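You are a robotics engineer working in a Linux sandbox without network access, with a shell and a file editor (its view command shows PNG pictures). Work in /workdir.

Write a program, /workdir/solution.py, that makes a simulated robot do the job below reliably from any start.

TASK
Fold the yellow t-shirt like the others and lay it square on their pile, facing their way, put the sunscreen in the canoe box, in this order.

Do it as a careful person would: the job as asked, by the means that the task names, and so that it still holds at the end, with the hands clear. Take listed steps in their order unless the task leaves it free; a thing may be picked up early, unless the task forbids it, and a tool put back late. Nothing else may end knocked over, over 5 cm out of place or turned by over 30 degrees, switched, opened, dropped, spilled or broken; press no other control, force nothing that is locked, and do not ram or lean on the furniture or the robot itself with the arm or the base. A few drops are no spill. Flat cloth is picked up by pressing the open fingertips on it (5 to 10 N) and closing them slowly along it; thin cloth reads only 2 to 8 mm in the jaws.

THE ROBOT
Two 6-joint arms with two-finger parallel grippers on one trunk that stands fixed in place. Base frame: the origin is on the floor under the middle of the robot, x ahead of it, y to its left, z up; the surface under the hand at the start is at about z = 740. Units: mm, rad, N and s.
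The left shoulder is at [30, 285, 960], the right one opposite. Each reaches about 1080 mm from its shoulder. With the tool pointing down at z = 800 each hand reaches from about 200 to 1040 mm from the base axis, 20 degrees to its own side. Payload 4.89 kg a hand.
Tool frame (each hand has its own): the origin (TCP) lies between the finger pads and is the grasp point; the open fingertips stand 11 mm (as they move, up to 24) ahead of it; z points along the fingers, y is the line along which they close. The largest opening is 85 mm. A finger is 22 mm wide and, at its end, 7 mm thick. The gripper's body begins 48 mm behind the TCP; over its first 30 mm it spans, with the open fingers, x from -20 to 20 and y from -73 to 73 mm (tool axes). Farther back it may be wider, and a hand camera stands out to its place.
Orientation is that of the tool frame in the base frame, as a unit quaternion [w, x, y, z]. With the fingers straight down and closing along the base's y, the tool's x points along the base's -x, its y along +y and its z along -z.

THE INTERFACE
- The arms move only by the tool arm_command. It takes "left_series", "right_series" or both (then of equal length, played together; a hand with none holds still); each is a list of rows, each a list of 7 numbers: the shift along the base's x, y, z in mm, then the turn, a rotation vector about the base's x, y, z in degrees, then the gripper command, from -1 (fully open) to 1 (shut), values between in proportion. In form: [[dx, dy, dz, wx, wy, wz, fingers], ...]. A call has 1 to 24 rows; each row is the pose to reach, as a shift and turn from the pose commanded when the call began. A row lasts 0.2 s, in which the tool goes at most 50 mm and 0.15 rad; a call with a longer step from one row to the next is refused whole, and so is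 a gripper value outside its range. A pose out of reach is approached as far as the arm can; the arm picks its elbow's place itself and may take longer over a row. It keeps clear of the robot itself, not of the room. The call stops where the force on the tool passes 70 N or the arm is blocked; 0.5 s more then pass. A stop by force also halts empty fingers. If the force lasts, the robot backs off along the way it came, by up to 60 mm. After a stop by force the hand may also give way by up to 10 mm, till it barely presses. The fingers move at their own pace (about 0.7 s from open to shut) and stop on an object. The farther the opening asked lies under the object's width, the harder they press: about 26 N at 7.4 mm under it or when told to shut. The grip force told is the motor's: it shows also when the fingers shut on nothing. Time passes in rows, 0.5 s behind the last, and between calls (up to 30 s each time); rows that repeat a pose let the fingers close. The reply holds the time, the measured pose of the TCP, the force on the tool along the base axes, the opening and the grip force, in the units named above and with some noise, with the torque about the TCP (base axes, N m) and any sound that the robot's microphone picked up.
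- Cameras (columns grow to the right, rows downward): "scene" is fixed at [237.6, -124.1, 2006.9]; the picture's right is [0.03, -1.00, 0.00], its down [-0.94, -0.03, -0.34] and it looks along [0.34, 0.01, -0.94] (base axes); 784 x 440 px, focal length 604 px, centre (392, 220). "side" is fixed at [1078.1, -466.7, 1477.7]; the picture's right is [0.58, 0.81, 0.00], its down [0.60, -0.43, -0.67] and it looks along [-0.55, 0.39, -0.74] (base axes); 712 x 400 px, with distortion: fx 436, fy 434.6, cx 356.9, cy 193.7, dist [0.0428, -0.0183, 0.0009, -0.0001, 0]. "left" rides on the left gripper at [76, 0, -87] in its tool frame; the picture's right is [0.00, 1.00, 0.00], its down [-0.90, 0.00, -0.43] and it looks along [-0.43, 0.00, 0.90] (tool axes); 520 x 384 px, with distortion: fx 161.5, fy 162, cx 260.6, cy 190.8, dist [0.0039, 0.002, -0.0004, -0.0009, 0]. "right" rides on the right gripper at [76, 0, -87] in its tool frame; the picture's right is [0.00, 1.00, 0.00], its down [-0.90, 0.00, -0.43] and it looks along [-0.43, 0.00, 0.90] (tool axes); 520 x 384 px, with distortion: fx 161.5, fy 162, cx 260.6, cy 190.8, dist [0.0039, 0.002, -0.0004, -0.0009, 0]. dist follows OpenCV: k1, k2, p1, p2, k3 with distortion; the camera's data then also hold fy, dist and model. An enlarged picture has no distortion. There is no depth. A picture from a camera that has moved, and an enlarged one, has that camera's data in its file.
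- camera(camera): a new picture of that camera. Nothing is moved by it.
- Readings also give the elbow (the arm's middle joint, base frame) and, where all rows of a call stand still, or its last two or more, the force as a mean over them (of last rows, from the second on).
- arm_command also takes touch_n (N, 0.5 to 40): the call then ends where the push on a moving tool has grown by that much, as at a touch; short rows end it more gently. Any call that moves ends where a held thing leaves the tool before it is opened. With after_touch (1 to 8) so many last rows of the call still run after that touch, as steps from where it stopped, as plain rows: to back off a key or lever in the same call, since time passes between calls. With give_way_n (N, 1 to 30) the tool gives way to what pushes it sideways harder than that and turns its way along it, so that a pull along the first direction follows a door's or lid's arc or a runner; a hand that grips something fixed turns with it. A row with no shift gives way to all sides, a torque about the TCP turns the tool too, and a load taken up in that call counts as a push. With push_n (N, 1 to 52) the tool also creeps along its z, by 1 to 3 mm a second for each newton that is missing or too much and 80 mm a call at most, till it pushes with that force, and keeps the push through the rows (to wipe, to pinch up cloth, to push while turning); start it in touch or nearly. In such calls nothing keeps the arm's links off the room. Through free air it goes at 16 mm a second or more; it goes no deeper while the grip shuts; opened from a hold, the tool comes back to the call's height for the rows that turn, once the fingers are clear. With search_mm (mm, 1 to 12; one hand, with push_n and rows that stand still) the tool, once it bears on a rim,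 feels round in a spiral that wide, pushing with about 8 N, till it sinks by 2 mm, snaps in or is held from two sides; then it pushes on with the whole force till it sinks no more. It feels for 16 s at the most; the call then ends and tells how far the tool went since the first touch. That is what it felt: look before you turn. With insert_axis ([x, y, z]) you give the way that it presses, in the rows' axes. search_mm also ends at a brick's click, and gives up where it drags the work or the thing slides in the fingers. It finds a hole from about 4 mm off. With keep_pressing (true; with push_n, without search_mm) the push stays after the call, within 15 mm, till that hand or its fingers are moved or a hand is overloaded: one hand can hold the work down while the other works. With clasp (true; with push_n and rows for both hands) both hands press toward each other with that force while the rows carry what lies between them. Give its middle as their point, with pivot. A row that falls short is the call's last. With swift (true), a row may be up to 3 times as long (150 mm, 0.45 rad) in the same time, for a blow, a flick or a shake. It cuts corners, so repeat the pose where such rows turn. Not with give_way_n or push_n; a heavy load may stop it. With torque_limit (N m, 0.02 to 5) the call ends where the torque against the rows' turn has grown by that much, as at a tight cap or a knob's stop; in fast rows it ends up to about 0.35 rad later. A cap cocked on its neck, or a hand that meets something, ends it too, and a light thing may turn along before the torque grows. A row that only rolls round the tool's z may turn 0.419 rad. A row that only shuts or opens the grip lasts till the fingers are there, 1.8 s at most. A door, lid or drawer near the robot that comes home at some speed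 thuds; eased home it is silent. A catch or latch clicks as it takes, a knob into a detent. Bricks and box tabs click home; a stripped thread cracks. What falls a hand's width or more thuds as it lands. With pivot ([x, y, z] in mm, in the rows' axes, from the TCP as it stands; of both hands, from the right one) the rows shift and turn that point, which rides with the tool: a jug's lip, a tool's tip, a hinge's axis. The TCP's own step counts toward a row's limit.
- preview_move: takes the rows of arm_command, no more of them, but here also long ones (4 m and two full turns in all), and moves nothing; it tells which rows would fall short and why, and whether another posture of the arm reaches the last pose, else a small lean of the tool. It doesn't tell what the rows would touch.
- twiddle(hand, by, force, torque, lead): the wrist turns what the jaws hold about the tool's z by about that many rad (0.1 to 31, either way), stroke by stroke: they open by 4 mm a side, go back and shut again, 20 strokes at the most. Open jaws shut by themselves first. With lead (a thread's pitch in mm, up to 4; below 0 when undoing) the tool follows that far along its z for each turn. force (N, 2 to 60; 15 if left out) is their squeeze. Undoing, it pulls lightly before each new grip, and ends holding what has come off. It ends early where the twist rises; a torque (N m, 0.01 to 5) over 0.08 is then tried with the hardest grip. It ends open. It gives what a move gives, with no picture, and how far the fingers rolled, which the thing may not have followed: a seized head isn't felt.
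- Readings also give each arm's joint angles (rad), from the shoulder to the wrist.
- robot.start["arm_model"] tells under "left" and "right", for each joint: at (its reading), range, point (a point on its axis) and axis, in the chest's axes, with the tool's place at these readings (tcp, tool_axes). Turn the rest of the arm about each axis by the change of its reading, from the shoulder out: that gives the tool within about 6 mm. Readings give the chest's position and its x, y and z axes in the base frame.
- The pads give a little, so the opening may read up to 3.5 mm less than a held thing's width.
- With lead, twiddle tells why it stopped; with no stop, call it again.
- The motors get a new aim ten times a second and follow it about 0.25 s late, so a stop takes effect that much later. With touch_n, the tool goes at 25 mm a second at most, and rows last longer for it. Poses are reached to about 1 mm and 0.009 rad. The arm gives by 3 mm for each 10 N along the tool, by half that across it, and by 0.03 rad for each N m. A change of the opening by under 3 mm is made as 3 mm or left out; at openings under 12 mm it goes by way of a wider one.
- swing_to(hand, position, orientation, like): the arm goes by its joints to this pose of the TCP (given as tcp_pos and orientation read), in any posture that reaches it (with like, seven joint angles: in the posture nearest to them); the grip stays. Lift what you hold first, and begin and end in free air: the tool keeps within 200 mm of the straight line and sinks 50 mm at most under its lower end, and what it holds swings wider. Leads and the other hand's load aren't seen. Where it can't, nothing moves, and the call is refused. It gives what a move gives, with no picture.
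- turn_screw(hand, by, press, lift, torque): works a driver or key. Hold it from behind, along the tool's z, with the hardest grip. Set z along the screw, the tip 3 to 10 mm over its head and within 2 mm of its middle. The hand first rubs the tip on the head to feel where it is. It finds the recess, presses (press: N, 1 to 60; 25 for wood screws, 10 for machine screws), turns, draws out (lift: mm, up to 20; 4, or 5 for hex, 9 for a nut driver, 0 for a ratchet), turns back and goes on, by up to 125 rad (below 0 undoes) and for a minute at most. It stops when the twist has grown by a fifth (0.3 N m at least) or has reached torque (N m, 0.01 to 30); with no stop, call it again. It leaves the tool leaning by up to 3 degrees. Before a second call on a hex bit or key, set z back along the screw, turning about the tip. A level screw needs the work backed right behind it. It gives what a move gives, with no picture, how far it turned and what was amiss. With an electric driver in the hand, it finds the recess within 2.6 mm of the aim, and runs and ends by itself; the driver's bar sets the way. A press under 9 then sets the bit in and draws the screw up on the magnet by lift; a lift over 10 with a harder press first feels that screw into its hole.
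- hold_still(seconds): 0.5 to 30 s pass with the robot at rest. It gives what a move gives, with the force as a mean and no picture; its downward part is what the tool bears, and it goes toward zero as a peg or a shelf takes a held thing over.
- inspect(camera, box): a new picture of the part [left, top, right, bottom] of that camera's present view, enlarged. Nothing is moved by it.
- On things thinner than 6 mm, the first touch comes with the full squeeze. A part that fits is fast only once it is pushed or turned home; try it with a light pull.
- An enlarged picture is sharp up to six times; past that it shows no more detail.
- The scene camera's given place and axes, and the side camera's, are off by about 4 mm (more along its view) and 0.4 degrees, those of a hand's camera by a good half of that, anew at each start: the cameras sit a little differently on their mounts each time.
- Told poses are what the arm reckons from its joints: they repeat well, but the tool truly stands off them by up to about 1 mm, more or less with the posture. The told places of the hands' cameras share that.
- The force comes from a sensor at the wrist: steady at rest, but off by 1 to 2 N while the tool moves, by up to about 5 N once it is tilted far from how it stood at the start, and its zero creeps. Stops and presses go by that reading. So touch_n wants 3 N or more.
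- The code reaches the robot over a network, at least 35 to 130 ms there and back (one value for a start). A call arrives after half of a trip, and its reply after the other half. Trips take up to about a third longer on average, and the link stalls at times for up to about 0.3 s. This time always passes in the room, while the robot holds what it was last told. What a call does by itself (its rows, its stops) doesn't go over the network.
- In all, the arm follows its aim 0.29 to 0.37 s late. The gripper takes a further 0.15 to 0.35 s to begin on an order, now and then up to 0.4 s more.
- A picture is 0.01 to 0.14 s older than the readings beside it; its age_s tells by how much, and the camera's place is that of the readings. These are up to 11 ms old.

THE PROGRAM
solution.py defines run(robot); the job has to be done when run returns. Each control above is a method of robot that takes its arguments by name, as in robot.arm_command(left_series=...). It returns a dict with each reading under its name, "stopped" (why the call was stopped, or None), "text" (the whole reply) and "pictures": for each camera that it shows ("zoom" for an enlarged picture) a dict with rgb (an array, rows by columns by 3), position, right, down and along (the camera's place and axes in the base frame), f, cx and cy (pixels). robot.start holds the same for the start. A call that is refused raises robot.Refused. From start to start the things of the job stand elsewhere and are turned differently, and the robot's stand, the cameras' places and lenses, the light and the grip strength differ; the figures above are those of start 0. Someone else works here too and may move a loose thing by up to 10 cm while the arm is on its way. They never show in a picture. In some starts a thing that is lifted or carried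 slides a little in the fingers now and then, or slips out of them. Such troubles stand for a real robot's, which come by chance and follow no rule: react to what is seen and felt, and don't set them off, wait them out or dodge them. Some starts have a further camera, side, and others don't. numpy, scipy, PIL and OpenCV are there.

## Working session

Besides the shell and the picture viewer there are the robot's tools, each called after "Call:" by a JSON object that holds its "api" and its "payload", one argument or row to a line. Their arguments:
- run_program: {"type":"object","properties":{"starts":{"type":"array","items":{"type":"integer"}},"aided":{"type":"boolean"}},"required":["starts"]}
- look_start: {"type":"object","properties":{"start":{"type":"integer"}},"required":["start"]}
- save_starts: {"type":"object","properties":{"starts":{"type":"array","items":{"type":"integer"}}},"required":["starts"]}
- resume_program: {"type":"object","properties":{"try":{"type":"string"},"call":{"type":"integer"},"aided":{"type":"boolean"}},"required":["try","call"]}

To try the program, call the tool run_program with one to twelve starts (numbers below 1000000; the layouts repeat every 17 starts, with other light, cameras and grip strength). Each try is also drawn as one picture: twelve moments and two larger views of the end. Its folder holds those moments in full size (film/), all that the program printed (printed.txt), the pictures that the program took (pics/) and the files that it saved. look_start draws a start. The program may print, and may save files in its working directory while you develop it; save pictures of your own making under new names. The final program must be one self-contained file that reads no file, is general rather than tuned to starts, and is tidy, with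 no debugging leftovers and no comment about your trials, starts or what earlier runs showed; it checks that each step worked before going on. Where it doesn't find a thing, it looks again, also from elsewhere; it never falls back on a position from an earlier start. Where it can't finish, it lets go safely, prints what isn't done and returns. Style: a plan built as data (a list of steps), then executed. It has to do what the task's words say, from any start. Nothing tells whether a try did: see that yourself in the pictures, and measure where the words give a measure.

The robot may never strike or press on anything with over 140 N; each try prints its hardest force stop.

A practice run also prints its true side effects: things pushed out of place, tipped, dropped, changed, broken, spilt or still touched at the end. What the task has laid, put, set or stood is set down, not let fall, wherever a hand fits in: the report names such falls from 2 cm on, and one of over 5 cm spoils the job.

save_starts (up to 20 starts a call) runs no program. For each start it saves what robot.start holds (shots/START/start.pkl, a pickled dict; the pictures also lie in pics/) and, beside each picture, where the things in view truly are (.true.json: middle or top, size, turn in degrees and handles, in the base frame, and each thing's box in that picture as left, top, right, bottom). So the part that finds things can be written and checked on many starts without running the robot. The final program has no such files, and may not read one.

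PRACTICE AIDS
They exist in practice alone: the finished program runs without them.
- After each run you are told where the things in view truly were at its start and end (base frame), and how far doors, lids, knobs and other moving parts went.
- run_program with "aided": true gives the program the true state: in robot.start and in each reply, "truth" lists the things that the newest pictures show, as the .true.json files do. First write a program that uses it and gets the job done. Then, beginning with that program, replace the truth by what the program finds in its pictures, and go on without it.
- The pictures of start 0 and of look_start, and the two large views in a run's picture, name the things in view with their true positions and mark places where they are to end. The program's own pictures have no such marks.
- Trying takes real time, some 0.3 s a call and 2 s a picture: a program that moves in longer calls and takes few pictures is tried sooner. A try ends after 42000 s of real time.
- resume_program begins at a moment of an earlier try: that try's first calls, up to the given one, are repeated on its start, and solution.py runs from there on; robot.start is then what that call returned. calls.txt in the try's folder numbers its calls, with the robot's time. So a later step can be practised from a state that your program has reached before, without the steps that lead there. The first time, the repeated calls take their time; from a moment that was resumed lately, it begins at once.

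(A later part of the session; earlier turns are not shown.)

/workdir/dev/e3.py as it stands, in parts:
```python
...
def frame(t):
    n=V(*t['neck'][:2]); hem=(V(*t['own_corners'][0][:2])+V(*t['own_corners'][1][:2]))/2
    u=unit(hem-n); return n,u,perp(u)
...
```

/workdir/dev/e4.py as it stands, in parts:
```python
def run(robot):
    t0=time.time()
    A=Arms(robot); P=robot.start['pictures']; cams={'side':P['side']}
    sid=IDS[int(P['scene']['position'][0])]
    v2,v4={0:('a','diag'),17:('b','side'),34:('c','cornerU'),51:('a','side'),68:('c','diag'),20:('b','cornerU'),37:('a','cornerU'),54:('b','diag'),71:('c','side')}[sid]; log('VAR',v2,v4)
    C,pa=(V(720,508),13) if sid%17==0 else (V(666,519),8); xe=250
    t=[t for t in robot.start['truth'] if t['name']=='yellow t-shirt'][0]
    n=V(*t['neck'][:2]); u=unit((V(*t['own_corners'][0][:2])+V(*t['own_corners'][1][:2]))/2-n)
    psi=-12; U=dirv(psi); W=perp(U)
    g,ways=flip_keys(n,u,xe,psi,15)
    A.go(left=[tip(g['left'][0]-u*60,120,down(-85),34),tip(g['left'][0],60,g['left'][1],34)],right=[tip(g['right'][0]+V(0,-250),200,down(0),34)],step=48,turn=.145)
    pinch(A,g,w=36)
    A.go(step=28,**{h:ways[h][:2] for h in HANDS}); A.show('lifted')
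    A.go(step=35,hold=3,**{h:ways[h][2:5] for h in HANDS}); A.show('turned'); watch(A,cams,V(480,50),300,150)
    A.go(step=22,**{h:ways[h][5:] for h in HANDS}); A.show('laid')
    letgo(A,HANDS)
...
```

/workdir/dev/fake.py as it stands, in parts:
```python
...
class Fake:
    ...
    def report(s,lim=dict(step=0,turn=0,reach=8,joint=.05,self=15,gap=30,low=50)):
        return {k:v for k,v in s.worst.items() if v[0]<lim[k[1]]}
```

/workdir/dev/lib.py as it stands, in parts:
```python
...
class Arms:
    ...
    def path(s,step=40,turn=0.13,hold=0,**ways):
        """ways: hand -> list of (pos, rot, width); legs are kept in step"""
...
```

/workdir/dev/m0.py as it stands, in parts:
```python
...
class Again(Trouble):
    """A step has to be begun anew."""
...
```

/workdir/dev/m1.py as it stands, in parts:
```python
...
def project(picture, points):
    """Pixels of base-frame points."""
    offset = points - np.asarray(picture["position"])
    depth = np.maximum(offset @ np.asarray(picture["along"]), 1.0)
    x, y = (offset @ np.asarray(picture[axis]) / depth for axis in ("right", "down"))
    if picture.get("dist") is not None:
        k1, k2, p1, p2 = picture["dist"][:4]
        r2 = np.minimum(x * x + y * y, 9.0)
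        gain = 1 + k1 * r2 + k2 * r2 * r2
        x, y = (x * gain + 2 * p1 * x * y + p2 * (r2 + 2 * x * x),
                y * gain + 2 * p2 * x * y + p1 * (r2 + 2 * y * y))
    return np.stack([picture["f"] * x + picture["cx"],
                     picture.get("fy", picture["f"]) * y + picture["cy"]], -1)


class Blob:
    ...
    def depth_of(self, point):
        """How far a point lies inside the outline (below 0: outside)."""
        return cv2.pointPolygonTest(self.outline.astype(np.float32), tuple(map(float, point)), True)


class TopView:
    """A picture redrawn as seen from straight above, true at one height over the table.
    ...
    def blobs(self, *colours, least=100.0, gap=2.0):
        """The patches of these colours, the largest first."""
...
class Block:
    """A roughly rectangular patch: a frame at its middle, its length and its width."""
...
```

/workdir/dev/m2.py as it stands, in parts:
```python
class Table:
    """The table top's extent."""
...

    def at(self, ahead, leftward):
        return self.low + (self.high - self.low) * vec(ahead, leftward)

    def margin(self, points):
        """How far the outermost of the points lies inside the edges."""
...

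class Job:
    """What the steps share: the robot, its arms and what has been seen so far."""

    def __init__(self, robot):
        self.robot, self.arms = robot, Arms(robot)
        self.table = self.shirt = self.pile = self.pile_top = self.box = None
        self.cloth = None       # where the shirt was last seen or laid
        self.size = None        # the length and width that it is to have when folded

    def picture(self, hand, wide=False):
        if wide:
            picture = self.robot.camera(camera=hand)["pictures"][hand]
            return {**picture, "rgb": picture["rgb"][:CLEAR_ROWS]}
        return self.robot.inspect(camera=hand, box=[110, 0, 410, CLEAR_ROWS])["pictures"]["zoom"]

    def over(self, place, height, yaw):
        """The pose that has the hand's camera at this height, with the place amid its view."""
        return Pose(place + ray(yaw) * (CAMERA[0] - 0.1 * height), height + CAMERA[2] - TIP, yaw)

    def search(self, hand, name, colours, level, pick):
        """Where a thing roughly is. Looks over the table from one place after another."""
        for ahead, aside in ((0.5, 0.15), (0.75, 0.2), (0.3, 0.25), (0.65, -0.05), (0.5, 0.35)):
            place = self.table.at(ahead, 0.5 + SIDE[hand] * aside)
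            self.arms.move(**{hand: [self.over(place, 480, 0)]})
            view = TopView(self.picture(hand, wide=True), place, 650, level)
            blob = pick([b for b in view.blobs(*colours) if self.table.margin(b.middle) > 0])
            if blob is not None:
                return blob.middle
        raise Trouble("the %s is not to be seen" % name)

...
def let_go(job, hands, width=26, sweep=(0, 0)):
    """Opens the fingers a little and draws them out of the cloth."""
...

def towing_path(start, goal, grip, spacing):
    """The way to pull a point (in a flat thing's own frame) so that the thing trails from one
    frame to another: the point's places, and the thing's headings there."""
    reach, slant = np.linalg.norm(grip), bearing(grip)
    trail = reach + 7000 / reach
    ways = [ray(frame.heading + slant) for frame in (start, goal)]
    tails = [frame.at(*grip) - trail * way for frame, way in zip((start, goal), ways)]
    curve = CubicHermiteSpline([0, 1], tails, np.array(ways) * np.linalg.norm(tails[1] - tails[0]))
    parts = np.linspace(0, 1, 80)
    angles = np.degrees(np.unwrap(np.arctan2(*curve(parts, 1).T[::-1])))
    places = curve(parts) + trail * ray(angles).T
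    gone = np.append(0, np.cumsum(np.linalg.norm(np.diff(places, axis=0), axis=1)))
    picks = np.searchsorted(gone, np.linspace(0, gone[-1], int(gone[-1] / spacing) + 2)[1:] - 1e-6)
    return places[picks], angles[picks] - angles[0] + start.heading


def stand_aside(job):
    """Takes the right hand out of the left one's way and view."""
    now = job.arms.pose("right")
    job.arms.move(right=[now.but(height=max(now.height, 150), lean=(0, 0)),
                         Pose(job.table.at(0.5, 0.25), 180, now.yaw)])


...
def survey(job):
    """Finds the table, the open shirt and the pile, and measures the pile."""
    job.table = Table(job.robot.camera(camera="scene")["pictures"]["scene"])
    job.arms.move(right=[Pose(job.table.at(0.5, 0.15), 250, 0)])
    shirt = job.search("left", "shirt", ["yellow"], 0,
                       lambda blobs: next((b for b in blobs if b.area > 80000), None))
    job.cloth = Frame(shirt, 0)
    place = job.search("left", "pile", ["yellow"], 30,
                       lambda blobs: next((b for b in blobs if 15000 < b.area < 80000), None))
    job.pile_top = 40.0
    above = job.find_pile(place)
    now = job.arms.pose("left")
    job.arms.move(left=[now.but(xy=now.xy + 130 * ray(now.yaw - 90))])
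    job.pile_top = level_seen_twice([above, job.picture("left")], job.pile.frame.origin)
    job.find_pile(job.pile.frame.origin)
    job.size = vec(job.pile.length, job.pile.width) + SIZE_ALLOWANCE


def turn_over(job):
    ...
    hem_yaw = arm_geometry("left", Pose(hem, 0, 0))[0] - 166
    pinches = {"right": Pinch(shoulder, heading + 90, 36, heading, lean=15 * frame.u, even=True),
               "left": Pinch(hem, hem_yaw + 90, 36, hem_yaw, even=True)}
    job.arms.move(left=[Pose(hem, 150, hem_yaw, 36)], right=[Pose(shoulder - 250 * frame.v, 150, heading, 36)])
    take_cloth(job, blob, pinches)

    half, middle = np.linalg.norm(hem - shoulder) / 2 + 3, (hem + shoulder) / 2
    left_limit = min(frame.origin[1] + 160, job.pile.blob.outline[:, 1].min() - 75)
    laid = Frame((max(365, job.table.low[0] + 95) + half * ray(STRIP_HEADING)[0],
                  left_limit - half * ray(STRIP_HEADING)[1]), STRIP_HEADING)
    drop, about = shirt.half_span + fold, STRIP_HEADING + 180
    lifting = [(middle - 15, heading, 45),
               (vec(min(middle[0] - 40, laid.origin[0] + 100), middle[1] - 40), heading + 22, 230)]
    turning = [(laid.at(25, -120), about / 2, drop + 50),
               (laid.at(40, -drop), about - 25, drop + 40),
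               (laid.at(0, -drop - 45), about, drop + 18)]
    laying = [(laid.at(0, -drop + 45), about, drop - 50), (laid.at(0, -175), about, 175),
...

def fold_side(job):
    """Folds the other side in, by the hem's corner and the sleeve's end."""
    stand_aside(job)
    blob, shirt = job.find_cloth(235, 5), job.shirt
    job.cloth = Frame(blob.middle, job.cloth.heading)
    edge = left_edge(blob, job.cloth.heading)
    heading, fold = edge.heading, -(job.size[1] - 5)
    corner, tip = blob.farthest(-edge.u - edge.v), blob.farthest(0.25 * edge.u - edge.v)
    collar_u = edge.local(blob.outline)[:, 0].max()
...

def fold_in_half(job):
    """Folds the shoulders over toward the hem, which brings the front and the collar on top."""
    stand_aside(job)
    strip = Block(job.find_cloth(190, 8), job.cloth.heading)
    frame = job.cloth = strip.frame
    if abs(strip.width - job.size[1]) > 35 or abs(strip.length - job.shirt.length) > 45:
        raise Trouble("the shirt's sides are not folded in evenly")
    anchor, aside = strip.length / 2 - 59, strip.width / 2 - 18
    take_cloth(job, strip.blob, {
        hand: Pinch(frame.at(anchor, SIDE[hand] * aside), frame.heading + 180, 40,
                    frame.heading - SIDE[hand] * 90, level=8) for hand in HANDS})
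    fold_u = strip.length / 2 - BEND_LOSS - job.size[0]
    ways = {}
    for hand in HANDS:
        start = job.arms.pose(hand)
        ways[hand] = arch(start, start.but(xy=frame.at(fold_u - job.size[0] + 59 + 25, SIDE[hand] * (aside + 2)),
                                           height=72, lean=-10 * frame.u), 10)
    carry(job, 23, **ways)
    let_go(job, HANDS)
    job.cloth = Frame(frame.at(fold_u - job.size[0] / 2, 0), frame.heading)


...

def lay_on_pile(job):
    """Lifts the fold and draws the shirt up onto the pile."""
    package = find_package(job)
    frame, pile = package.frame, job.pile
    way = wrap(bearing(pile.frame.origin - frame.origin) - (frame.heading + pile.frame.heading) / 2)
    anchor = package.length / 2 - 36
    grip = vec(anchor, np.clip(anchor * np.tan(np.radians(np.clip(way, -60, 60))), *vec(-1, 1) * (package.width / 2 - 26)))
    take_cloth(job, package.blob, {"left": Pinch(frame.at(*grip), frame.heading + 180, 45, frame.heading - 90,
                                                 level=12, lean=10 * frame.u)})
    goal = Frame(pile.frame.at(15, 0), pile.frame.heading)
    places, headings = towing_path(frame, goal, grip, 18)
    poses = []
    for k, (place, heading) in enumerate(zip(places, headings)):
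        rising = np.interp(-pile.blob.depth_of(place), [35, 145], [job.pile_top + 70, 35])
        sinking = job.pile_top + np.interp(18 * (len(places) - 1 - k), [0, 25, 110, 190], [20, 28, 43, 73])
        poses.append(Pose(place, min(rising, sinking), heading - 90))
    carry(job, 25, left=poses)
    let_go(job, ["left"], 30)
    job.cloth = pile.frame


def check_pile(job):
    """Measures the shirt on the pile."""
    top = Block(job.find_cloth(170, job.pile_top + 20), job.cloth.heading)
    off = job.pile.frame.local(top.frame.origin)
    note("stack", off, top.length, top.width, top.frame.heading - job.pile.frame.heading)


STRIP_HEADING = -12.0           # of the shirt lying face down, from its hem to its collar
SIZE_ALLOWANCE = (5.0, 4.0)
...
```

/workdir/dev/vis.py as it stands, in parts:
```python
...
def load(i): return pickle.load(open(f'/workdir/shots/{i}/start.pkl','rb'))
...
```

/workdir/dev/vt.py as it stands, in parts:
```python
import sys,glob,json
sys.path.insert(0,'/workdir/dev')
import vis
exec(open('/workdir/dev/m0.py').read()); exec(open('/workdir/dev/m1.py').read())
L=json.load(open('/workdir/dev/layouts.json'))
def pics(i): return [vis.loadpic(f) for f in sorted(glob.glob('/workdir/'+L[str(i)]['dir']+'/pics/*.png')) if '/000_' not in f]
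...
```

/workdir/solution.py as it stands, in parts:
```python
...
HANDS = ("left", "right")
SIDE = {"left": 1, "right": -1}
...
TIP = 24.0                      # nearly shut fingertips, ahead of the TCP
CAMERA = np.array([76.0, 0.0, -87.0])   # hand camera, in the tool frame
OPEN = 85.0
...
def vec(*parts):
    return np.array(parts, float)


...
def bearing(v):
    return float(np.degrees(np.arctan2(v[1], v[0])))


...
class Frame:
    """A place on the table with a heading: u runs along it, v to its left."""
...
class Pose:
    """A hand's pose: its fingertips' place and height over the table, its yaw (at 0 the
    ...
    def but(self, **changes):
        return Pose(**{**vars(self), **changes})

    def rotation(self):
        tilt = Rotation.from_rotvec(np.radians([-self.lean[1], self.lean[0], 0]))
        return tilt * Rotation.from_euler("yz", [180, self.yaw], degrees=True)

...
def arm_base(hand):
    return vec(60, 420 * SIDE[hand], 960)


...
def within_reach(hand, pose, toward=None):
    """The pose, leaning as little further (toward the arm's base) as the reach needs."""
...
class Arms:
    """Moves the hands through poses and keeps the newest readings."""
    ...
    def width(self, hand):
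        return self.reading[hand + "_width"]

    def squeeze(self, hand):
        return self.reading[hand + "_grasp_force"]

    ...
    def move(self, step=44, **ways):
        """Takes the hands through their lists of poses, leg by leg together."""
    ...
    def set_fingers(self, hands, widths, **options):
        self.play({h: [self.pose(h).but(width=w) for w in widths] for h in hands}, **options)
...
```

View /tmp/a.png

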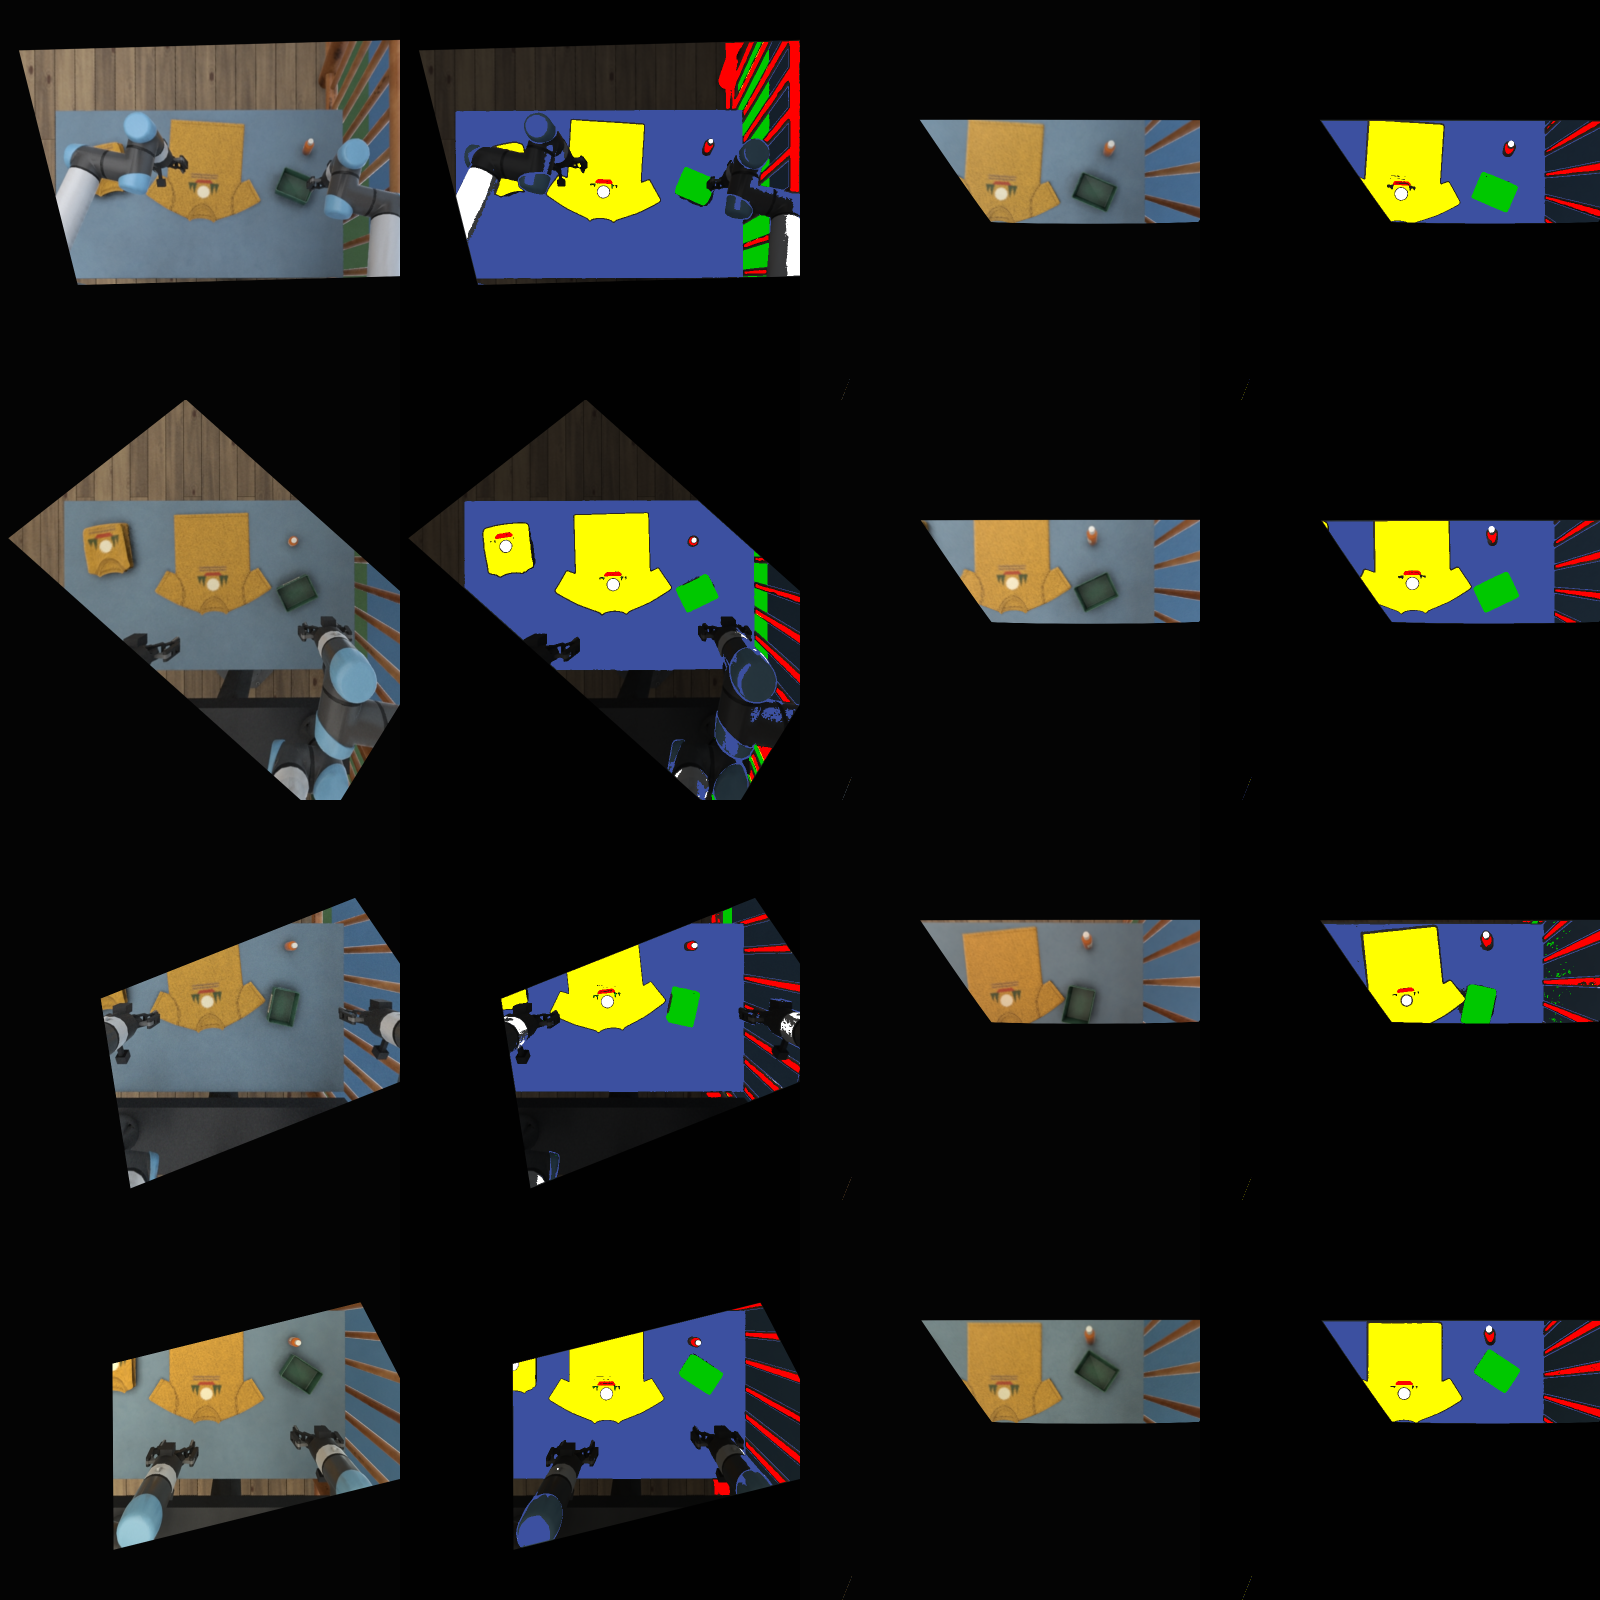

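```bash
cd /workdir; python - <<'E'
s=open('/workdir/dev/m2.py').read()
s=s.replace('''        for ahead, aside in ((0.5, 0.15), (0.75, 0.2), (0.3, 0.25), (0.65, -0.05), (0.5, 0.35)):
            place = self.table.at(ahead, 0.5 + SIDE[hand] * aside)
            self.arms.move(**{hand: [self.over(place, 480, 0)]})
            view = TopView(self.picture(hand, wide=True), place, 650, level)
''','''        for place in LOOKOUTS * (1, SIDE[hand]):
            self.arms.move(**{hand: [self.over(place, 480, 0)]})
            view = TopView(self.picture(hand, wide=True), place, 650, level)
''')
s=s.replace('''class Job:''','''LOOKOUTS = np.array([(650, 270), (820, 270), (470, 270), (720, 30)], float)    # of the left hand


class Job:''')
s=s.replace('''    job.table = Table(job.robot.camera(camera="scene")["pictures"]["scene"])
    job.arms.move(right=[Pose(job.table.at(0.5, 0.15), 250, 0)])
''','''    job.arms.move(**{hand: [job.over(LOOKOUTS[0] * (1, SIDE[hand]), 480, 0)] for hand in HANDS})
    job.table = Table([job.robot.start["pictures"]["scene"], *(job.picture(h, wide=True) for h in HANDS)])
''')
s=s.replace('''Pose(job.table.at(0.5, 0.25), 180, now.yaw)])''','''Pose((600, -200), 180, now.yaw)])''')
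s=s.replace('''    def at(self, ahead, leftward):
        return self.low + (self.high - self.low) * vec(ahead, leftward)

''','')
a=s.index('STRIP_HEADING = ')
s=s[:a]+'''def find_box(job, place):
    blob, _ = job.find("right", "box", ["green"], place, 150, BOX_HEIGHT, 0, 6000)
    middle, sides, angle = cv2.minAreaRect(blob.outline.astype(np.float32))
    job.box = Frame(middle, angle if sides[0] > sides[1] else angle + 90)
    return blob


def find_bottle(job, place):
    """The point to take the bottle by, and its heading if it lies on its side (else None)."""
    colours = ["orange", "white"]
    blob, view = job.find("right", "sunscreen", colours, place, 115, 80, 0, 300)
    for _ in range(2):
        job.arms.move(right=[job.over(blob.middle, 260, 0).but(xy=blob.middle + (CAMERA[0], 0))])
        view = TopView(job.picture("right"), blob.middle, 110, BOTTLE_HEIGHT - 10)
        blob = max(view.blobs(*colours, least=300, gap=14), key=lambda b: b.depth_of(blob.middle), default=None)
        if blob is None:
            raise Again("the sunscreen has gone from its place")
    _, sides, _ = cv2.minAreaRect(blob.outline.astype(np.float32))
    if max(sides) < 1.6 * min(sides):
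        view = TopView(view.picture, blob.middle, 40, BOTTLE_HEIGHT)
        cap = next(iter(view.blobs("white")), blob)
        return vec(*cap.middle, BOTTLE_HEIGHT - 36), None
    view = TopView(view.picture, blob.middle, 110, BOTTLE_WIDTH / 2)
    blob = max(view.blobs(*colours, least=300, gap=20), key=lambda b: b.depth_of(blob.middle))
    middle, sides, angle = cv2.minAreaRect(blob.outline.astype(np.float32))
    return vec(*middle, 25), angle if sides[0] > sides[1] else angle + 90


def holding_at(point, yaw, width, lean):
    """The pose whose TCP is at a point (its height counted from the table)."""
    pose = Pose(point[:2], point[2], yaw, width, lean)
    tips = point + TIP * pose.rotation().apply([0, 0, 1])
    return pose.but(xy=tips[:2], height=tips[2])


def box_sunscreen(job):
    """Takes the bottle from above and sets it down in the middle of the box."""
    arms = job.arms
    arms.move(left=[arms.pose("left").but(height=250), Pose((520, 420), 280, -30)])
    find_box(job, job.search("right", "box", ["green"], BOX_HEIGHT,
                             lambda blobs: next((b for b in blobs if b.area > 6000), None)))
    point, lying = find_bottle(job, job.search("right", "sunscreen", ["orange"], 50, lambda blobs: next(iter(blobs), None)))
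    base = arm_base("right")[:2]
    if lying is None:
        yaw = box_yaw = bearing(point[:2] - base)
    else:
        yaw, box_yaw = ((heading + 90) % 180 - 90 for heading in (lying, job.box.heading))
    clear = point[2] + BOX_HEIGHT + 30
    lean = max((within_reach("right", holding_at(vec(*place, clear + 40), yaw, OPEN, (0, 0))).lean
                for place in (point[:2], job.box.origin)), key=np.linalg.norm)
    grip = holding_at(point, yaw, OPEN, lean)
    arms.move(right=[grip.but(height=BOTTLE_HEIGHT + 30)])
    arms.move(25, right=[grip])
    arms.set_fingers(["right"], [50, 0, 0, 0])
    if not BOTTLE_WIDTH - 10 < arms.width("right") < BOTTLE_WIDTH + 8:
        let_go(job, ["right"], OPEN)
        raise Again("the fingers did not get hold of the sunscreen")
    over_box = holding_at(vec(*job.box.origin, clear), box_yaw, None, lean)
    arms.move(30, right=[holding_at(vec(*point[:2], clear), yaw, None, lean), over_box])
    note("over box")
    now = arms.pose("right")
    arms.move(25, right=[now.but(height=now.height - BOX_HEIGHT)])
    now = arms.pose("right")
    arms.play({"right": [now.but(height=now.height - 5 * k) for k in range(1, 9)]}, touch_n=4)
    let_go(job, ["right"], BOTTLE_WIDTH + 20)


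STRIP_HEADING = -12.0           # of the shirt lying face down, from its hem to its collar
SIZE_ALLOWANCE = (5.0, 4.0)
BEND_LOSS = 37.0                # length of cloth that goes into the bend of the half fold
BOTTLE_HEIGHT, BOTTLE_WIDTH, BOX_HEIGHT = 98.0, 38.0, 55.0

PLAN = [survey, turn_over, fold_side, fold_in_half, line_up, lay_on_pile, check_pile, box_sunscreen]
'''
open('/workdir/dev/m2.py','w').write(s)
E
cat > dev/d1.py <<'E'


# ======================= dev runner
import time, json
LOG = open('log.txt', 'w')
def fmt(a): return np.round(a, 1).tolist() if isinstance(a, (np.ndarray, float, np.floating)) else a
def note(*a): print(*map(fmt, a), file=LOG, flush=True)
TUNE = dict(hem='W', sleeve='T', release='high', stage='press', slant=0, spread=60, press=4)
_play = Arms.play
def play(s, tracks, **kw):
    try: _play(s, tracks, **kw)
    finally:
        r = s.reading
        note('  t=%.1f' % r['clock'], kw or '', r.get('stopped') or '', *['| %s (%d %d) h%d y%d F%s w%.1f g%.0f' % (h[0], *s.pose(h).xy, s.pose(h).height, s.pose(h).yaw, np.round(r[h + '_force']).astype(int).tolist(), s.width(h), s.squeeze(h)) for h in tracks], r.get('sound') or '')
Arms.play = play
TRUTH = {}
class Spy:
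    def __init__(s, robot): s.r = robot; s.start = robot.start; s.Refused = robot.Refused
    def __getattr__(s, k):
        def call(**kw):
            out = getattr(s.r, k)(**kw)
            if k in ('camera', 'inspect'):
                for t in sorted(out.get('truth') or [], key=lambda t: t['centre'][2]): TRUTH[t['name']] = {a: b for a, b in t.items() if a not in ('name', 'box')}
            return out
        return call
_find = Job.find
def find(s, hand, name, *a):
    blob, view = _find(s, hand, name, *a)
    key = {'shirt': 'yellow t-shirt', 'pile': 'folded yellow t-shirt', 'box': 'canoe box'}.get(name, name)
    note('FOUND', name, blob.middle, round(blob.area), json.dumps(TRUTH.get(key)))
    return blob, view
Job.find = find
_block = Block.__init__
def block(s, *a):
    _block(s, *a); note('  block', s.frame.origin, s.frame.heading, s.length, s.width)
Block.__init__ = block
def layout_of(robot):
    t = [t for t in robot.start.get('truth') or [] if t['name'] == 'yellow t-shirt']
    return min(SHIRTS, key=lambda i: np.hypot(*(np.array(SHIRTS[i]) - t[0]['centre'][:2]))) if t else None
def run(robot, hook=None):
    t0 = time.time(); job = Job(Spy(robot)); i = layout_of(robot)
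    TUNE.update(VARIANTS.get(i, {})); note('layout', i, TUNE)
    for step in PLAN:
        if hook: hook(step.__name__, job)
        for attempt in range(3):
            note('STEP', step.__name__, round(time.time() - t0))
            try:
                step(job); break
            except Again as e: note('AGAIN', e); print('AGAIN', e)
            except Trouble as e:
                note('TROUBLE', e); print('TROUBLE', step.__name__, e); return
        if step.__name__ == 'survey': note('pile top', job.pile_top, 'size', job.size, 'table', job.table.low, job.table.high)
    note('END', json.dumps(TRUTH))
E
cat > dev/build.py <<'E'
import sys,json
L=json.load(open('/workdir/dev/layouts.json'))
src=''.join(open(f'/workdir/dev/{n}.py').read() for n in ('m0','m1','m2','d1'))
src+='SHIRTS=%r\n'%{int(i):v['shirt']['centre'][:2] for i,v in L.items()}+open(sys.argv[1]).read()
open(sys.argv[2] if len(sys.argv)>2 else '/workdir/solution.py','w').write(src)
E
cat > dev/b1.py <<'E'
def _v(hem,sleeve,release,stage,slant=0,spread=60,press=4): return dict(locals())
VARIANTS={0:_v('W','T','high','none'),2:_v('U','C','high','none'),15:_v('D','E','sweep','none'),
 1:_v('D','E','high','press',0),4:_v('W','C','sweep','press',15,80,3),6:_v('U','T','sweep','press',0,40,4),
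 10:_v('W','E','high','press',15),14:_v('U','E','sweep','press',25,80,5),3:_v('D','T','high','press',0,60,2.5),
 9:_v('D','C','sweep','pinch',0),5:_v('U','C','high','pinch',15),12:_v('W','T','sweep','pinch',25)}
E
cat > dev/world.py <<'E'
"""fake robot + painted world, to run the whole plan offline"""
import sys,json,os; sys.path.insert(0,'/workdir/dev'); os.chdir('/tmp')
import numpy as np, cv2, fake, vis
L=json.load(open('/workdir/dev/layouts.json'))
TAB=(100,118,132);YEL=(215,160,50);ORA=(200,90,25);WH=(225,220,210);GR=(30,60,45)
def rot(a): a=np.radians(a); return np.array([[np.cos(a),np.sin(a)],[-np.sin(a),np.cos(a)]])
def poly(pts,o,a,h): p=np.array(pts,float)@rot(a)+o[:2]; return np.c_[p,np.full(len(p),740+h)]
def rect(l,w): return [(-l/2,-w/2),(l/2,-w/2),(l/2,w/2),(-l/2,w/2)]
def disc(r,u=0): return [(u+r*np.cos(t),r*np.sin(t)) for t in np.arange(0,6.28,.3)]
HALF=[(12,0),(0,52),(42,165),(100,252),(184,197),(172,166),(446,166)]
class World(fake.Fake):
    def __init__(s,i):
        super().__init__(i); s.l=l=L[str(i)]; t=l['shirt']; n=np.array(t['neck'][:2]); d=np.mean(t['own_corners'][:2],0)[:2]-n; a=np.degrees(np.arctan2(d[1],d[0]))
        s.start=dict(s.start,truth=[t]); s.near={0:249,1:285,5:241,6:291,7:241,9:291,12:241,13:291,15:291}.get(i,191); s.left={0:750,1:708,3:750,7:745}.get(i,798)
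        s.shirt=poly(HALF+[(u,-v) for u,v in HALF[::-1]],n-12*d/np.linalg.norm(d),a,3)
    def shapes(s):
        l=s.l; C,pa=np.array(l['pile']['centre']),l['pile']['yaw']-90; b=np.array(l['bottle']['centre'])
        return [(TAB,poly(rect(750,1300),np.array([s.near+375,s.left-650]),0,0)),(YEL,poly(rect(220,178),C,pa,31)),(WH,poly(disc(27,15),C,pa,40)),(GR,poly(disc(14,70),C,pa,40)),(YEL,s.shirt),
          (GR,poly(rect(150,110),np.array(l['box']['centre']),l['box']['yaw'],55))]+[(ORA,poly(disc(19),b,0,h)) for h in range(0,76,5)]+[(WH,poly(disc(12),b,0,h)) for h in (80,86,92,98)]
    def render(s,h,box):
        p,R=s.pr(h); k=520/(box[2]-box[0])
        c=dict(position=p+R.apply([76,0,-87]),right=R.apply([0,1,0]),down=R.apply([-.9027,0,-.4302]),along=R.apply([-.4302,0,.9027]),f=161.5*k,cx=(260-box[0])*k,cy=(191-box[1])*k)
        im=np.full((int((box[3]-box[1])*k),520,3),(110,90,65),np.uint8)
        for col,P in s.shapes():
            P=np.vstack([np.linspace(a,b,12) for a,b in zip(P,np.roll(P,-1,0))]); P=P[(P-c['position'])@c['along']>30]
            if len(P)>2: cv2.fillPoly(im,[np.round(vis.project(c,P)*16).astype(np.int32)],col,cv2.LINE_AA,4)
        return dict(c,rgb=im)
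    def camera(s,camera): return dict(s.r,pictures={camera:s.render(camera,[0,0,520,384])})
    def inspect(s,camera,box): return dict(s.r,pictures={'zoom':s.render(camera,box)})
    def arm_command(s,**kw):
        r=super().arm_command(**kw)
        if s.tag=='box_sunscreen' and r['right_width']<37: r['right_width']=37
        return r
    def hook(s,name,job):
        s.tag=name; c=job.cloth
        if name=='fold_side':
            e=c.at(0,135); s.shirt=poly([(-215,0),(205,0),(225,-40),(215,-90),(225,-140),(180,-235),(120,-325),(45,-280),(45,-245),(-215,-258)],e,c.heading-2,5)
        if name=='fold_in_half': s.shirt=poly(rect(440,182),c.origin,c.heading,8)
        if name in('line_up','lay_on_pile'):
            s.shirt=poly(rect(224,182),c.origin,c.heading,22)
        if name=='check_pile': s.shirt=poly(rect(224,182),c.origin,c.heading,60)
if __name__=='__main__':
    src=open(sys.argv[1]).read()
    for i in (eval(sys.argv[2]) if len(sys.argv)>2 else range(17)):
        g={}; exec(compile(src,sys.argv[1],'exec'),g); w=World(i); paths=[]
        tp=g['towing_path']
        def spy(start,goal,grip,sp):
            P,H=tp(start,goal,grip,sp); C,pa=np.array(w.l['pile']['centre'][:2]),w.l['pile']['yaw']-90
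            gap=1e3
            for p,h in zip(P,H):
                c=p-grip@rot(h); R=poly(rect(224,182),c,h,0)[:,:2]; R=np.vstack([np.linspace(a,b,15) for a,b in zip(R,np.roll(R,-1,0))])
                q=np.abs((R-C)@rot(pa).T)-[114,95]; gap=min(gap,np.linalg.norm(np.maximum(q,0),axis=1).min())
            paths.append('from %s to %s grip %s n%d head %d..%d gap %d'%(start.origin.round(),goal.origin.round(),grip.round(),len(P),H.min(),H.max(),gap)); return P,H
        g['towing_path']=spy
        g['run'](w,w.hook); print(i,'t=%d'%w.t,w.report(),*paths,sep='\n   ')
E
python dev/build.py dev/b1.py /tmp/sol.py && python dev/world.py /tmp/sol.py
```

```text
0
   t=122
   {}
   from [391. 243.] to [735. 511.] grip [77. 63.] n26 head -14..13 gap 0
1
   t=137
   {}
   from [405. 182.] to [557. 446.] grip [31. 62.] n17 head -16..7 gap 43
   from [557. 446.] to [842. 486.] grip [77.  0.] n16 head 7..7 gap 0
2
   t=129
   {}
   from [391. 289.] to [747. 565.] grip [77. 55.] n27 head -13..19 gap 0
3
   t=136
   {}
   from [391. 202.] to [397. 481.] grip [-2. 62.] n16 head -18..7 gap 0
   from [397. 481.] to [681. 521.] grip [77.  0.] n16 head 7..7 gap 0
4
   t=128
   {}
   from [391. 296.] to [404. 563.] grip [-11.  62.] n14 head -14..-12 gap 23
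   from [404. 563.] to [701. 569.] grip [77. 21.] n17 head -14..-12 gap 0
5
   t=142
   {}
   from [391. 280.] to [545. 527.] grip [25. 62.] n15 head -15..-6 gap 46
   from [545. 527.] to [838. 569.] grip [77. 21.] n17 head -7..-6 gap 0
6
   t=139
   {}
   from [419. 297.] to [587. 641.] grip [11. 62.] n20 head -18..-13 gap 46
   from [587. 641.] to [861. 552.] grip [77.  0.] n16 head -18..-17 gap 0
7
   t=129
   {}
   from [391. 227.] to [477. 485.] grip [12. 62.] n15 head -16..0 gap 34
   from [477. 485.] to [764. 481.] grip [77. -0.] n16 head 0..0 gap 0
8
   t=129
   {}
   from [391. 288.] to [504. 521.] grip [25. 62.] n15 head -17..6 gap 35
   from [504. 521.] to [790. 551.] grip [77.  0.] n16 head 6..6 gap 0
9
   t=135
   {}
   from [410. 297.] to [495. 604.] grip [ 2. 62.] n16 head -14..-13 gap 45
   from [495. 604.] to [774. 534.] grip [77. -0.] n16 head -14..-14 gap 0
10
   t=131
   {('turn_over', 'gap'): (22.34, 'e1e2/w0w1'), ('fold_in_half', 'gap'): (27.67, 'w1w2/w1w2')}
   from [391. 302.] to [433. 652.] grip [-15.  62.] n19 head -28..-12 gap 39
   from [433. 652.] to [722. 582.] grip [77. 21.] n17 head -29..-28 gap 0
11
   t=129
   {('fold_in_half', 'gap'): (29.42, 'w1w2/w1w2')}
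   from [391. 298.] to [498. 540.] grip [15. 62.] n14 head -15..-6 gap 44
   from [498. 540.] to [784. 510.] grip [77.  0.] n16 head -6..-6 gap 0
12
   t=137
   {}
   from [391. 288.] to [460. 469.] grip [10. 62.] n10 head -16..-9 gap 41
   from [460. 469.] to [764. 549.] grip [77. 36.] n18 head -10..-9 gap 0
13
   t=130
   {}
   from [421. 259.] to [503. 560.] grip [ 7. 62.] n16 head -15..-3 gap 37
   from [503. 560.] to [790. 540.] grip [77.  0.] n16 head -3..-3 gap 0
14
   t=137
   {}
   from [391. 284.] to [451. 588.] grip [-10.  62.] n16 head -27..-11 gap 46
   from [451. 588.] to [765. 571.] grip [77. 36.] n18 head -28..-27 gap 0
15
   t=134
   {}
   from [405. 292.] to [757. 562.] grip [77. 62.] n26 head -13..13 gap 0
16
   t=130
   {}
   from [391. 271.] to [507. 573.] grip [ 9. 62.] n17 head -14..-10 gap 46
   from [507. 573.] to [789. 518.] grip [77.  0.] n16 head -10..-10 gap 0
```

```bash
cd /workdir; sed -i 's/max(365, job.table.low\[0\] + 95)/max(372, job.table.low[0] + 110)/' dev/m2.py; sed -i "s/3:_v('D','T','high','press',0,60,2.5)/3:_v('D','T','high','press',20,60,2.5)/" dev/b1.py; python dev/build.py dev/b1.py /tmp/sol.py && python dev/world.py /tmp/sol.py 3,4,10; cat /tmp/log.txt | cut -c1-200
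```

```text
3
   t=135
   {}
   from [398. 202.] to [410. 383.] grip [ 1. 62.] n12 head -24..7 gap 0
   from [410. 383.] to [681. 521.] grip [77. 28.] n17 head 6..7 gap 0
4
   t=128
   {}
   from [398. 296.] to [404. 563.] grip [-13.  62.] n14 head -14..-12 gap 20
   from [404. 563.] to [701. 569.] grip [77. 21.] n17 head -14..-12 gap 0
10
   t=131
   {('turn_over', 'gap'): (22.34, 'e1e2/w0w1'), ('fold_in_half', 'gap'): (28.79, 'w1w2/w1w2')}
   from [398. 302.] to [433. 652.] grip [-17.  62.] n18 head -28..-12 gap 35
   from [433. 652.] to [722. 582.] grip [77. 21.] n17 head -29..-28 gap 0
layout 10 {'hem': 'W', 'sleeve': 'E', 'release': 'high', 'stage': 'press', 'slant': 15, 'spread': 60, 'press': 4}
STEP survey 0
  t=1.3   | l (678 270) h369 y0 F[0, 0, 0] w85.0 g0 | r (678 -269) h369 y0 F[0, 0, 0] w85.0 g0 
  t=2.0   | l (678 270) h369 y0 F[0, 0, 0] w85.0 g0 
  t=2.7   | l (678 270) h369 y0 F[0, 0, 0] w85.0 g0 
  t=4.8   | l (746 568) h216 y-30 F[0, 0, 0] w85.0 g0 
FOUND pile [708.3, 588.8] 39699 null
  block [708.4, 588.8] -28.0 222.7 179.3
  t=5.9   | l (681 455) h216 y-30 F[0, 0, 0] w85.0 g0 
  t=7.0   | l (745 567) h216 y-30 F[0, 0, 0] w85.0 g0 
FOUND pile [708.3, 588.8] 39675 null
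  block [708.3, 588.8] -28.0 222.5 179.3
pile top 40.0 size [227.5, 183.3] table [192.8, -503.0] [948.8, 797.5]
STEP turn_over 1
  t=9.9   | l (698 115) h417 y-89 F[0, 0, 0] w85.0 g0 
FOUND shirt [706.3, 139.6] 157920 null
  t=12.6   | l (918 233) h150 y-169 F[0, 0, 0] w36.0 g0 | r (511 0) h150 y-2 F[0, 0, 0] w36.0 g0 
  t=14.3   | r (520 248) h78 y-2 F[0, 0, 0] w36.0 g0 | l (918 233) h79 y-169 F[0, 0, 0] w36.0 g0 
  t=15.4   | r (520 248) h4 y-2 F[0, 0, 0] w36.0 g0 | l (918 233) h4 y-169 F[0, 0, 0] w36.0 g0 
  t=16.3 {'push_n': 7}  | r (520 248) h4 y-2 F[0, 0, 0] w36.0 g0 | l (918 233) h4 y-169 F[0, 0, 0] w36.0 g0 
  t=18.2 {'push_n': 7}  | r (520 248) h4 y-2 F[0, 0, 0] w3.3 g25 | l (918 233) h4 y-169 F[0, 0, 0] w3.3 g25 
  t=20.7   | r (479 132) h230 y19 F[0, 0, 0] w3.3 g25 | l (860 269) h230 y-147 F[0, 0, 0] w3.3 g25 
  t=27.7   | r (685 -78) h369 y167 F[0, 0, 0] w3.3 g25 | l (289 5) h369 y0 F[0, 0, 0] w3.3 g25 
  t=34.1   | r (767 309) h16 y167 F[0, 0, 0] w3.3 g25 | l (371 393) h16 y0 F[0, 0, 0] w3.3 g25 
  t=36.2   | l (371 393) h81 y0 F[0, 0, 0] w26.0 g0 | r (750 292) h81 y168 F[0, 0, 0] w26.0 g0 
STEP fold_side 1
  t=39.5   | r (600 -200) h180 y168 F[0, 0, 0] w26.0 g0 
  t=42.8   | l (534 185) h305 y-102 F[0, 0, 0] w26.0 g0 
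FOUND shirt [540.1, 223.0] 112978 null
  t=46.7   | l (312 156) h79 y-13 F[0, 0, 0] w38.0 g0 | r (609 22) h79 y44 F[0, 0, 0] w42.0 g0 
  t=47.8   | l (312 156) h4 y-13 F[0, 0, 0] w38.0 g0 | r (609 22) h4 y44 F[0, 0, 0] w42.0 g0 
  t=48.7 {'push_n': 7}  | l (312 156) h4 y-13 F[0, 0, 0] w38.0 g0 | r (609 22) h4 y44 F[0, 0, 0] w42.0 g0 
  t=50.6 {'push_n': 7}  | l (316 172) h4 y-13 F[0, 0, 0] w3.3 g25 | r (596 36) h4 y44 F[0, 0, 0] w3.3 g25 
  t=54.5   | l (339 277) h30 y-13 F[0, 0, 0] w3.3 g25 | r (657 272) h62 y44 F[0, 0, 0] w3.3 g25 
  t=56.6   | l (350 314) h95 y-13 F[0, 0, 0] w30.0 g0 | r (647 276) h127 y44 F[0, 0, 0] w30.0 g0 
STEP fold_in_half 1
  t=59.7   | r (600 -200) h180 y44 F[0, 0, 0] w30.0 g0 
  t=63.0   | l (540 223) h229 y-103 F[0, 0, 0] w30.0 g0 
FOUND shirt [550.6, 264.4] 80181 null
  block [550.7, 264.4] -14.0 441.9 181.9
  t=65.3   | l (744 291) h83 y-103 F[0, 0, 0] w40.0 g0 | r (709 149) h83 y76 F[0, 0, 0] w40.0 g0 
  t=66.4   | l (744 291) h8 y-103 F[0, 0, 0] w40.0 g0 | r (709 149) h8 y76 F[0, 0, 0] w40.0 g0 
  t=67.3 {'push_n': 7}  | l (744 291) h8 y-103 F[0, 0, 0] w40.0 g0 | r (709 149) h8 y76 F[0, 0, 0] w40.0 g0 
  t=69.2 {'push_n': 7}  | l (727 295) h8 y-103 F[0, 0, 0] w3.3 g25 | r (692 153) h8 y76 F[0, 0, 0] w3.3 g25 
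  t=75.4   | l (387 382) h72 y-103 F[0, 0, 0] w3.3 g25 | r (351 236) h72 y76 F[0, 0, 0] w3.3 g25 
  t=77.3   | l (378 384) h136 y-103 F[0, 0, 0] w26.0 g0 | r (342 238) h137 y76 F[0, 0, 0] w26.0 g0 
STEP line_up 2
  t=80.6   | r (600 -199) h180 y76 F[0, 0, 0] w26.0 g0 
  t=83.1   | l (745 567) h216 y-29 F[0, 0, 0] w26.0 g0 
FOUND pile [708.3, 588.8] 39675 null
  block [708.3, 588.8] -28.0 222.5 179.3
  t=85.8   | l (386 257) h191 y-103 F[0, 0, 0] w26.0 g0 
FOUND shirt [398.0, 302.3] 41075 null
  block [398.0, 302.3] -14.0 225.4 182.8
  t=87.5   | l (396 366) h35 y-88 F[0, 0, 0] w60.0 g0 
  t=88.8 {'push_n': 4}  | l (396 366) h35 y-88 F[0, 0, 0] w60.0 g0 
  t=92.9 {'push_n': 4}  | l (447 714) h35 y-102 F[0, 0, 0] w60.0 g0 
  t=94.0   | l (447 714) h100 y-102 F[0, 0, 0] w60.0 g0 
STEP lay_on_pile 2
  t=95.3   | l (411 611) h191 y-118 F[0, 0, 0] w60.0 g0 
FOUND shirt [433.5, 652.3] 41098 null
  block [433.5, 652.4] -28.0 225.5 182.9
  t=96.6   | l (530 623) h87 y-118 F[0, 0, 0] w45.0 g0 
  t=97.7   | l (530 623) h12 y-118 F[0, 0, 0] w45.0 g0 
  t=98.6 {'push_n': 7}  | l (530 623) h12 y-118 F[0, 0, 0] w45.0 g0 
  t=100.5 {'push_n': 7}  | l (512 633) h12 y-118 F[0, 0, 0] w3.3 g25 
  t=105.0   | l (799 563) h60 y-118 F[0, 0, 0] w3.3 g25 
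  t=106.9   | l (799 563) h125 y-118 F[0, 0, 0] w30.0 g0 
STEP check_pile 2
  t=108.2   | l (689 553) h246 y-118 F[0, 0, 0] w30.0 g0 
FOUND shirt [708.3, 588.7] 40885 null
  block [708.3, 588.7] -28.0 225.6 181.9
stack [0.0, -0.0] 225.6 181.9 0.0
STEP box_sunscreen 2
  t=111.3   | l (520 420) h280 y-29 F[0, 0, 0] w30.0 g0 
  t=114.0   | r (678 -270) h369 y0 F[0, 0, 0] w37.0 g0 
  t=115.5   | r (730 -181) h206 y0 F[0, 0, 0] w37.0 g0 
FOUND box [686.3, -182.0] 16835 null
  t=117.0   | r (678 -270) h369 y0 F[0, 0, 0] w37.0 g0 
  t=118.9   | r (863 -225) h170 y0 F[0, 0, 0] w37.0 g0 
FOUND sunscreen [826.4, -222.2] 1208 null
  t=119.6   | r (902 -222) h149 y0 F[0, 0, 0] w37.0 g0 
  t=120.3   | r (905 -222) h149 y0 F[0, 0, 0] w37.0 g0 
  t=121.2   | r (829 -221) h128 y14 F[0, 0, 0] w85.0 g0 
  t=122.5   | r (829 -221) h38 y14 F[0, 0, 0] w85.0 g0 
  t=123.8   | r (829 -221) h38 y14 F[0, 0, 0] w37.0 g25 
  t=125.9   | r (686 -182) h123 y14 F[0, 0, 0] w37.0 g25 
over box
  t=127.0   | r (686 -182) h68 y14 F[0, 0, 0] w37.0 g25 
  t=129.1 {'touch_n': 4}  | r (686 -182) h28 y14 F[0, 0, 0] w37.0 g25 
  t=131.0   | r (686 -182) h93 y14 F[0, 0, 0] w58.0 g0 
END {}
```

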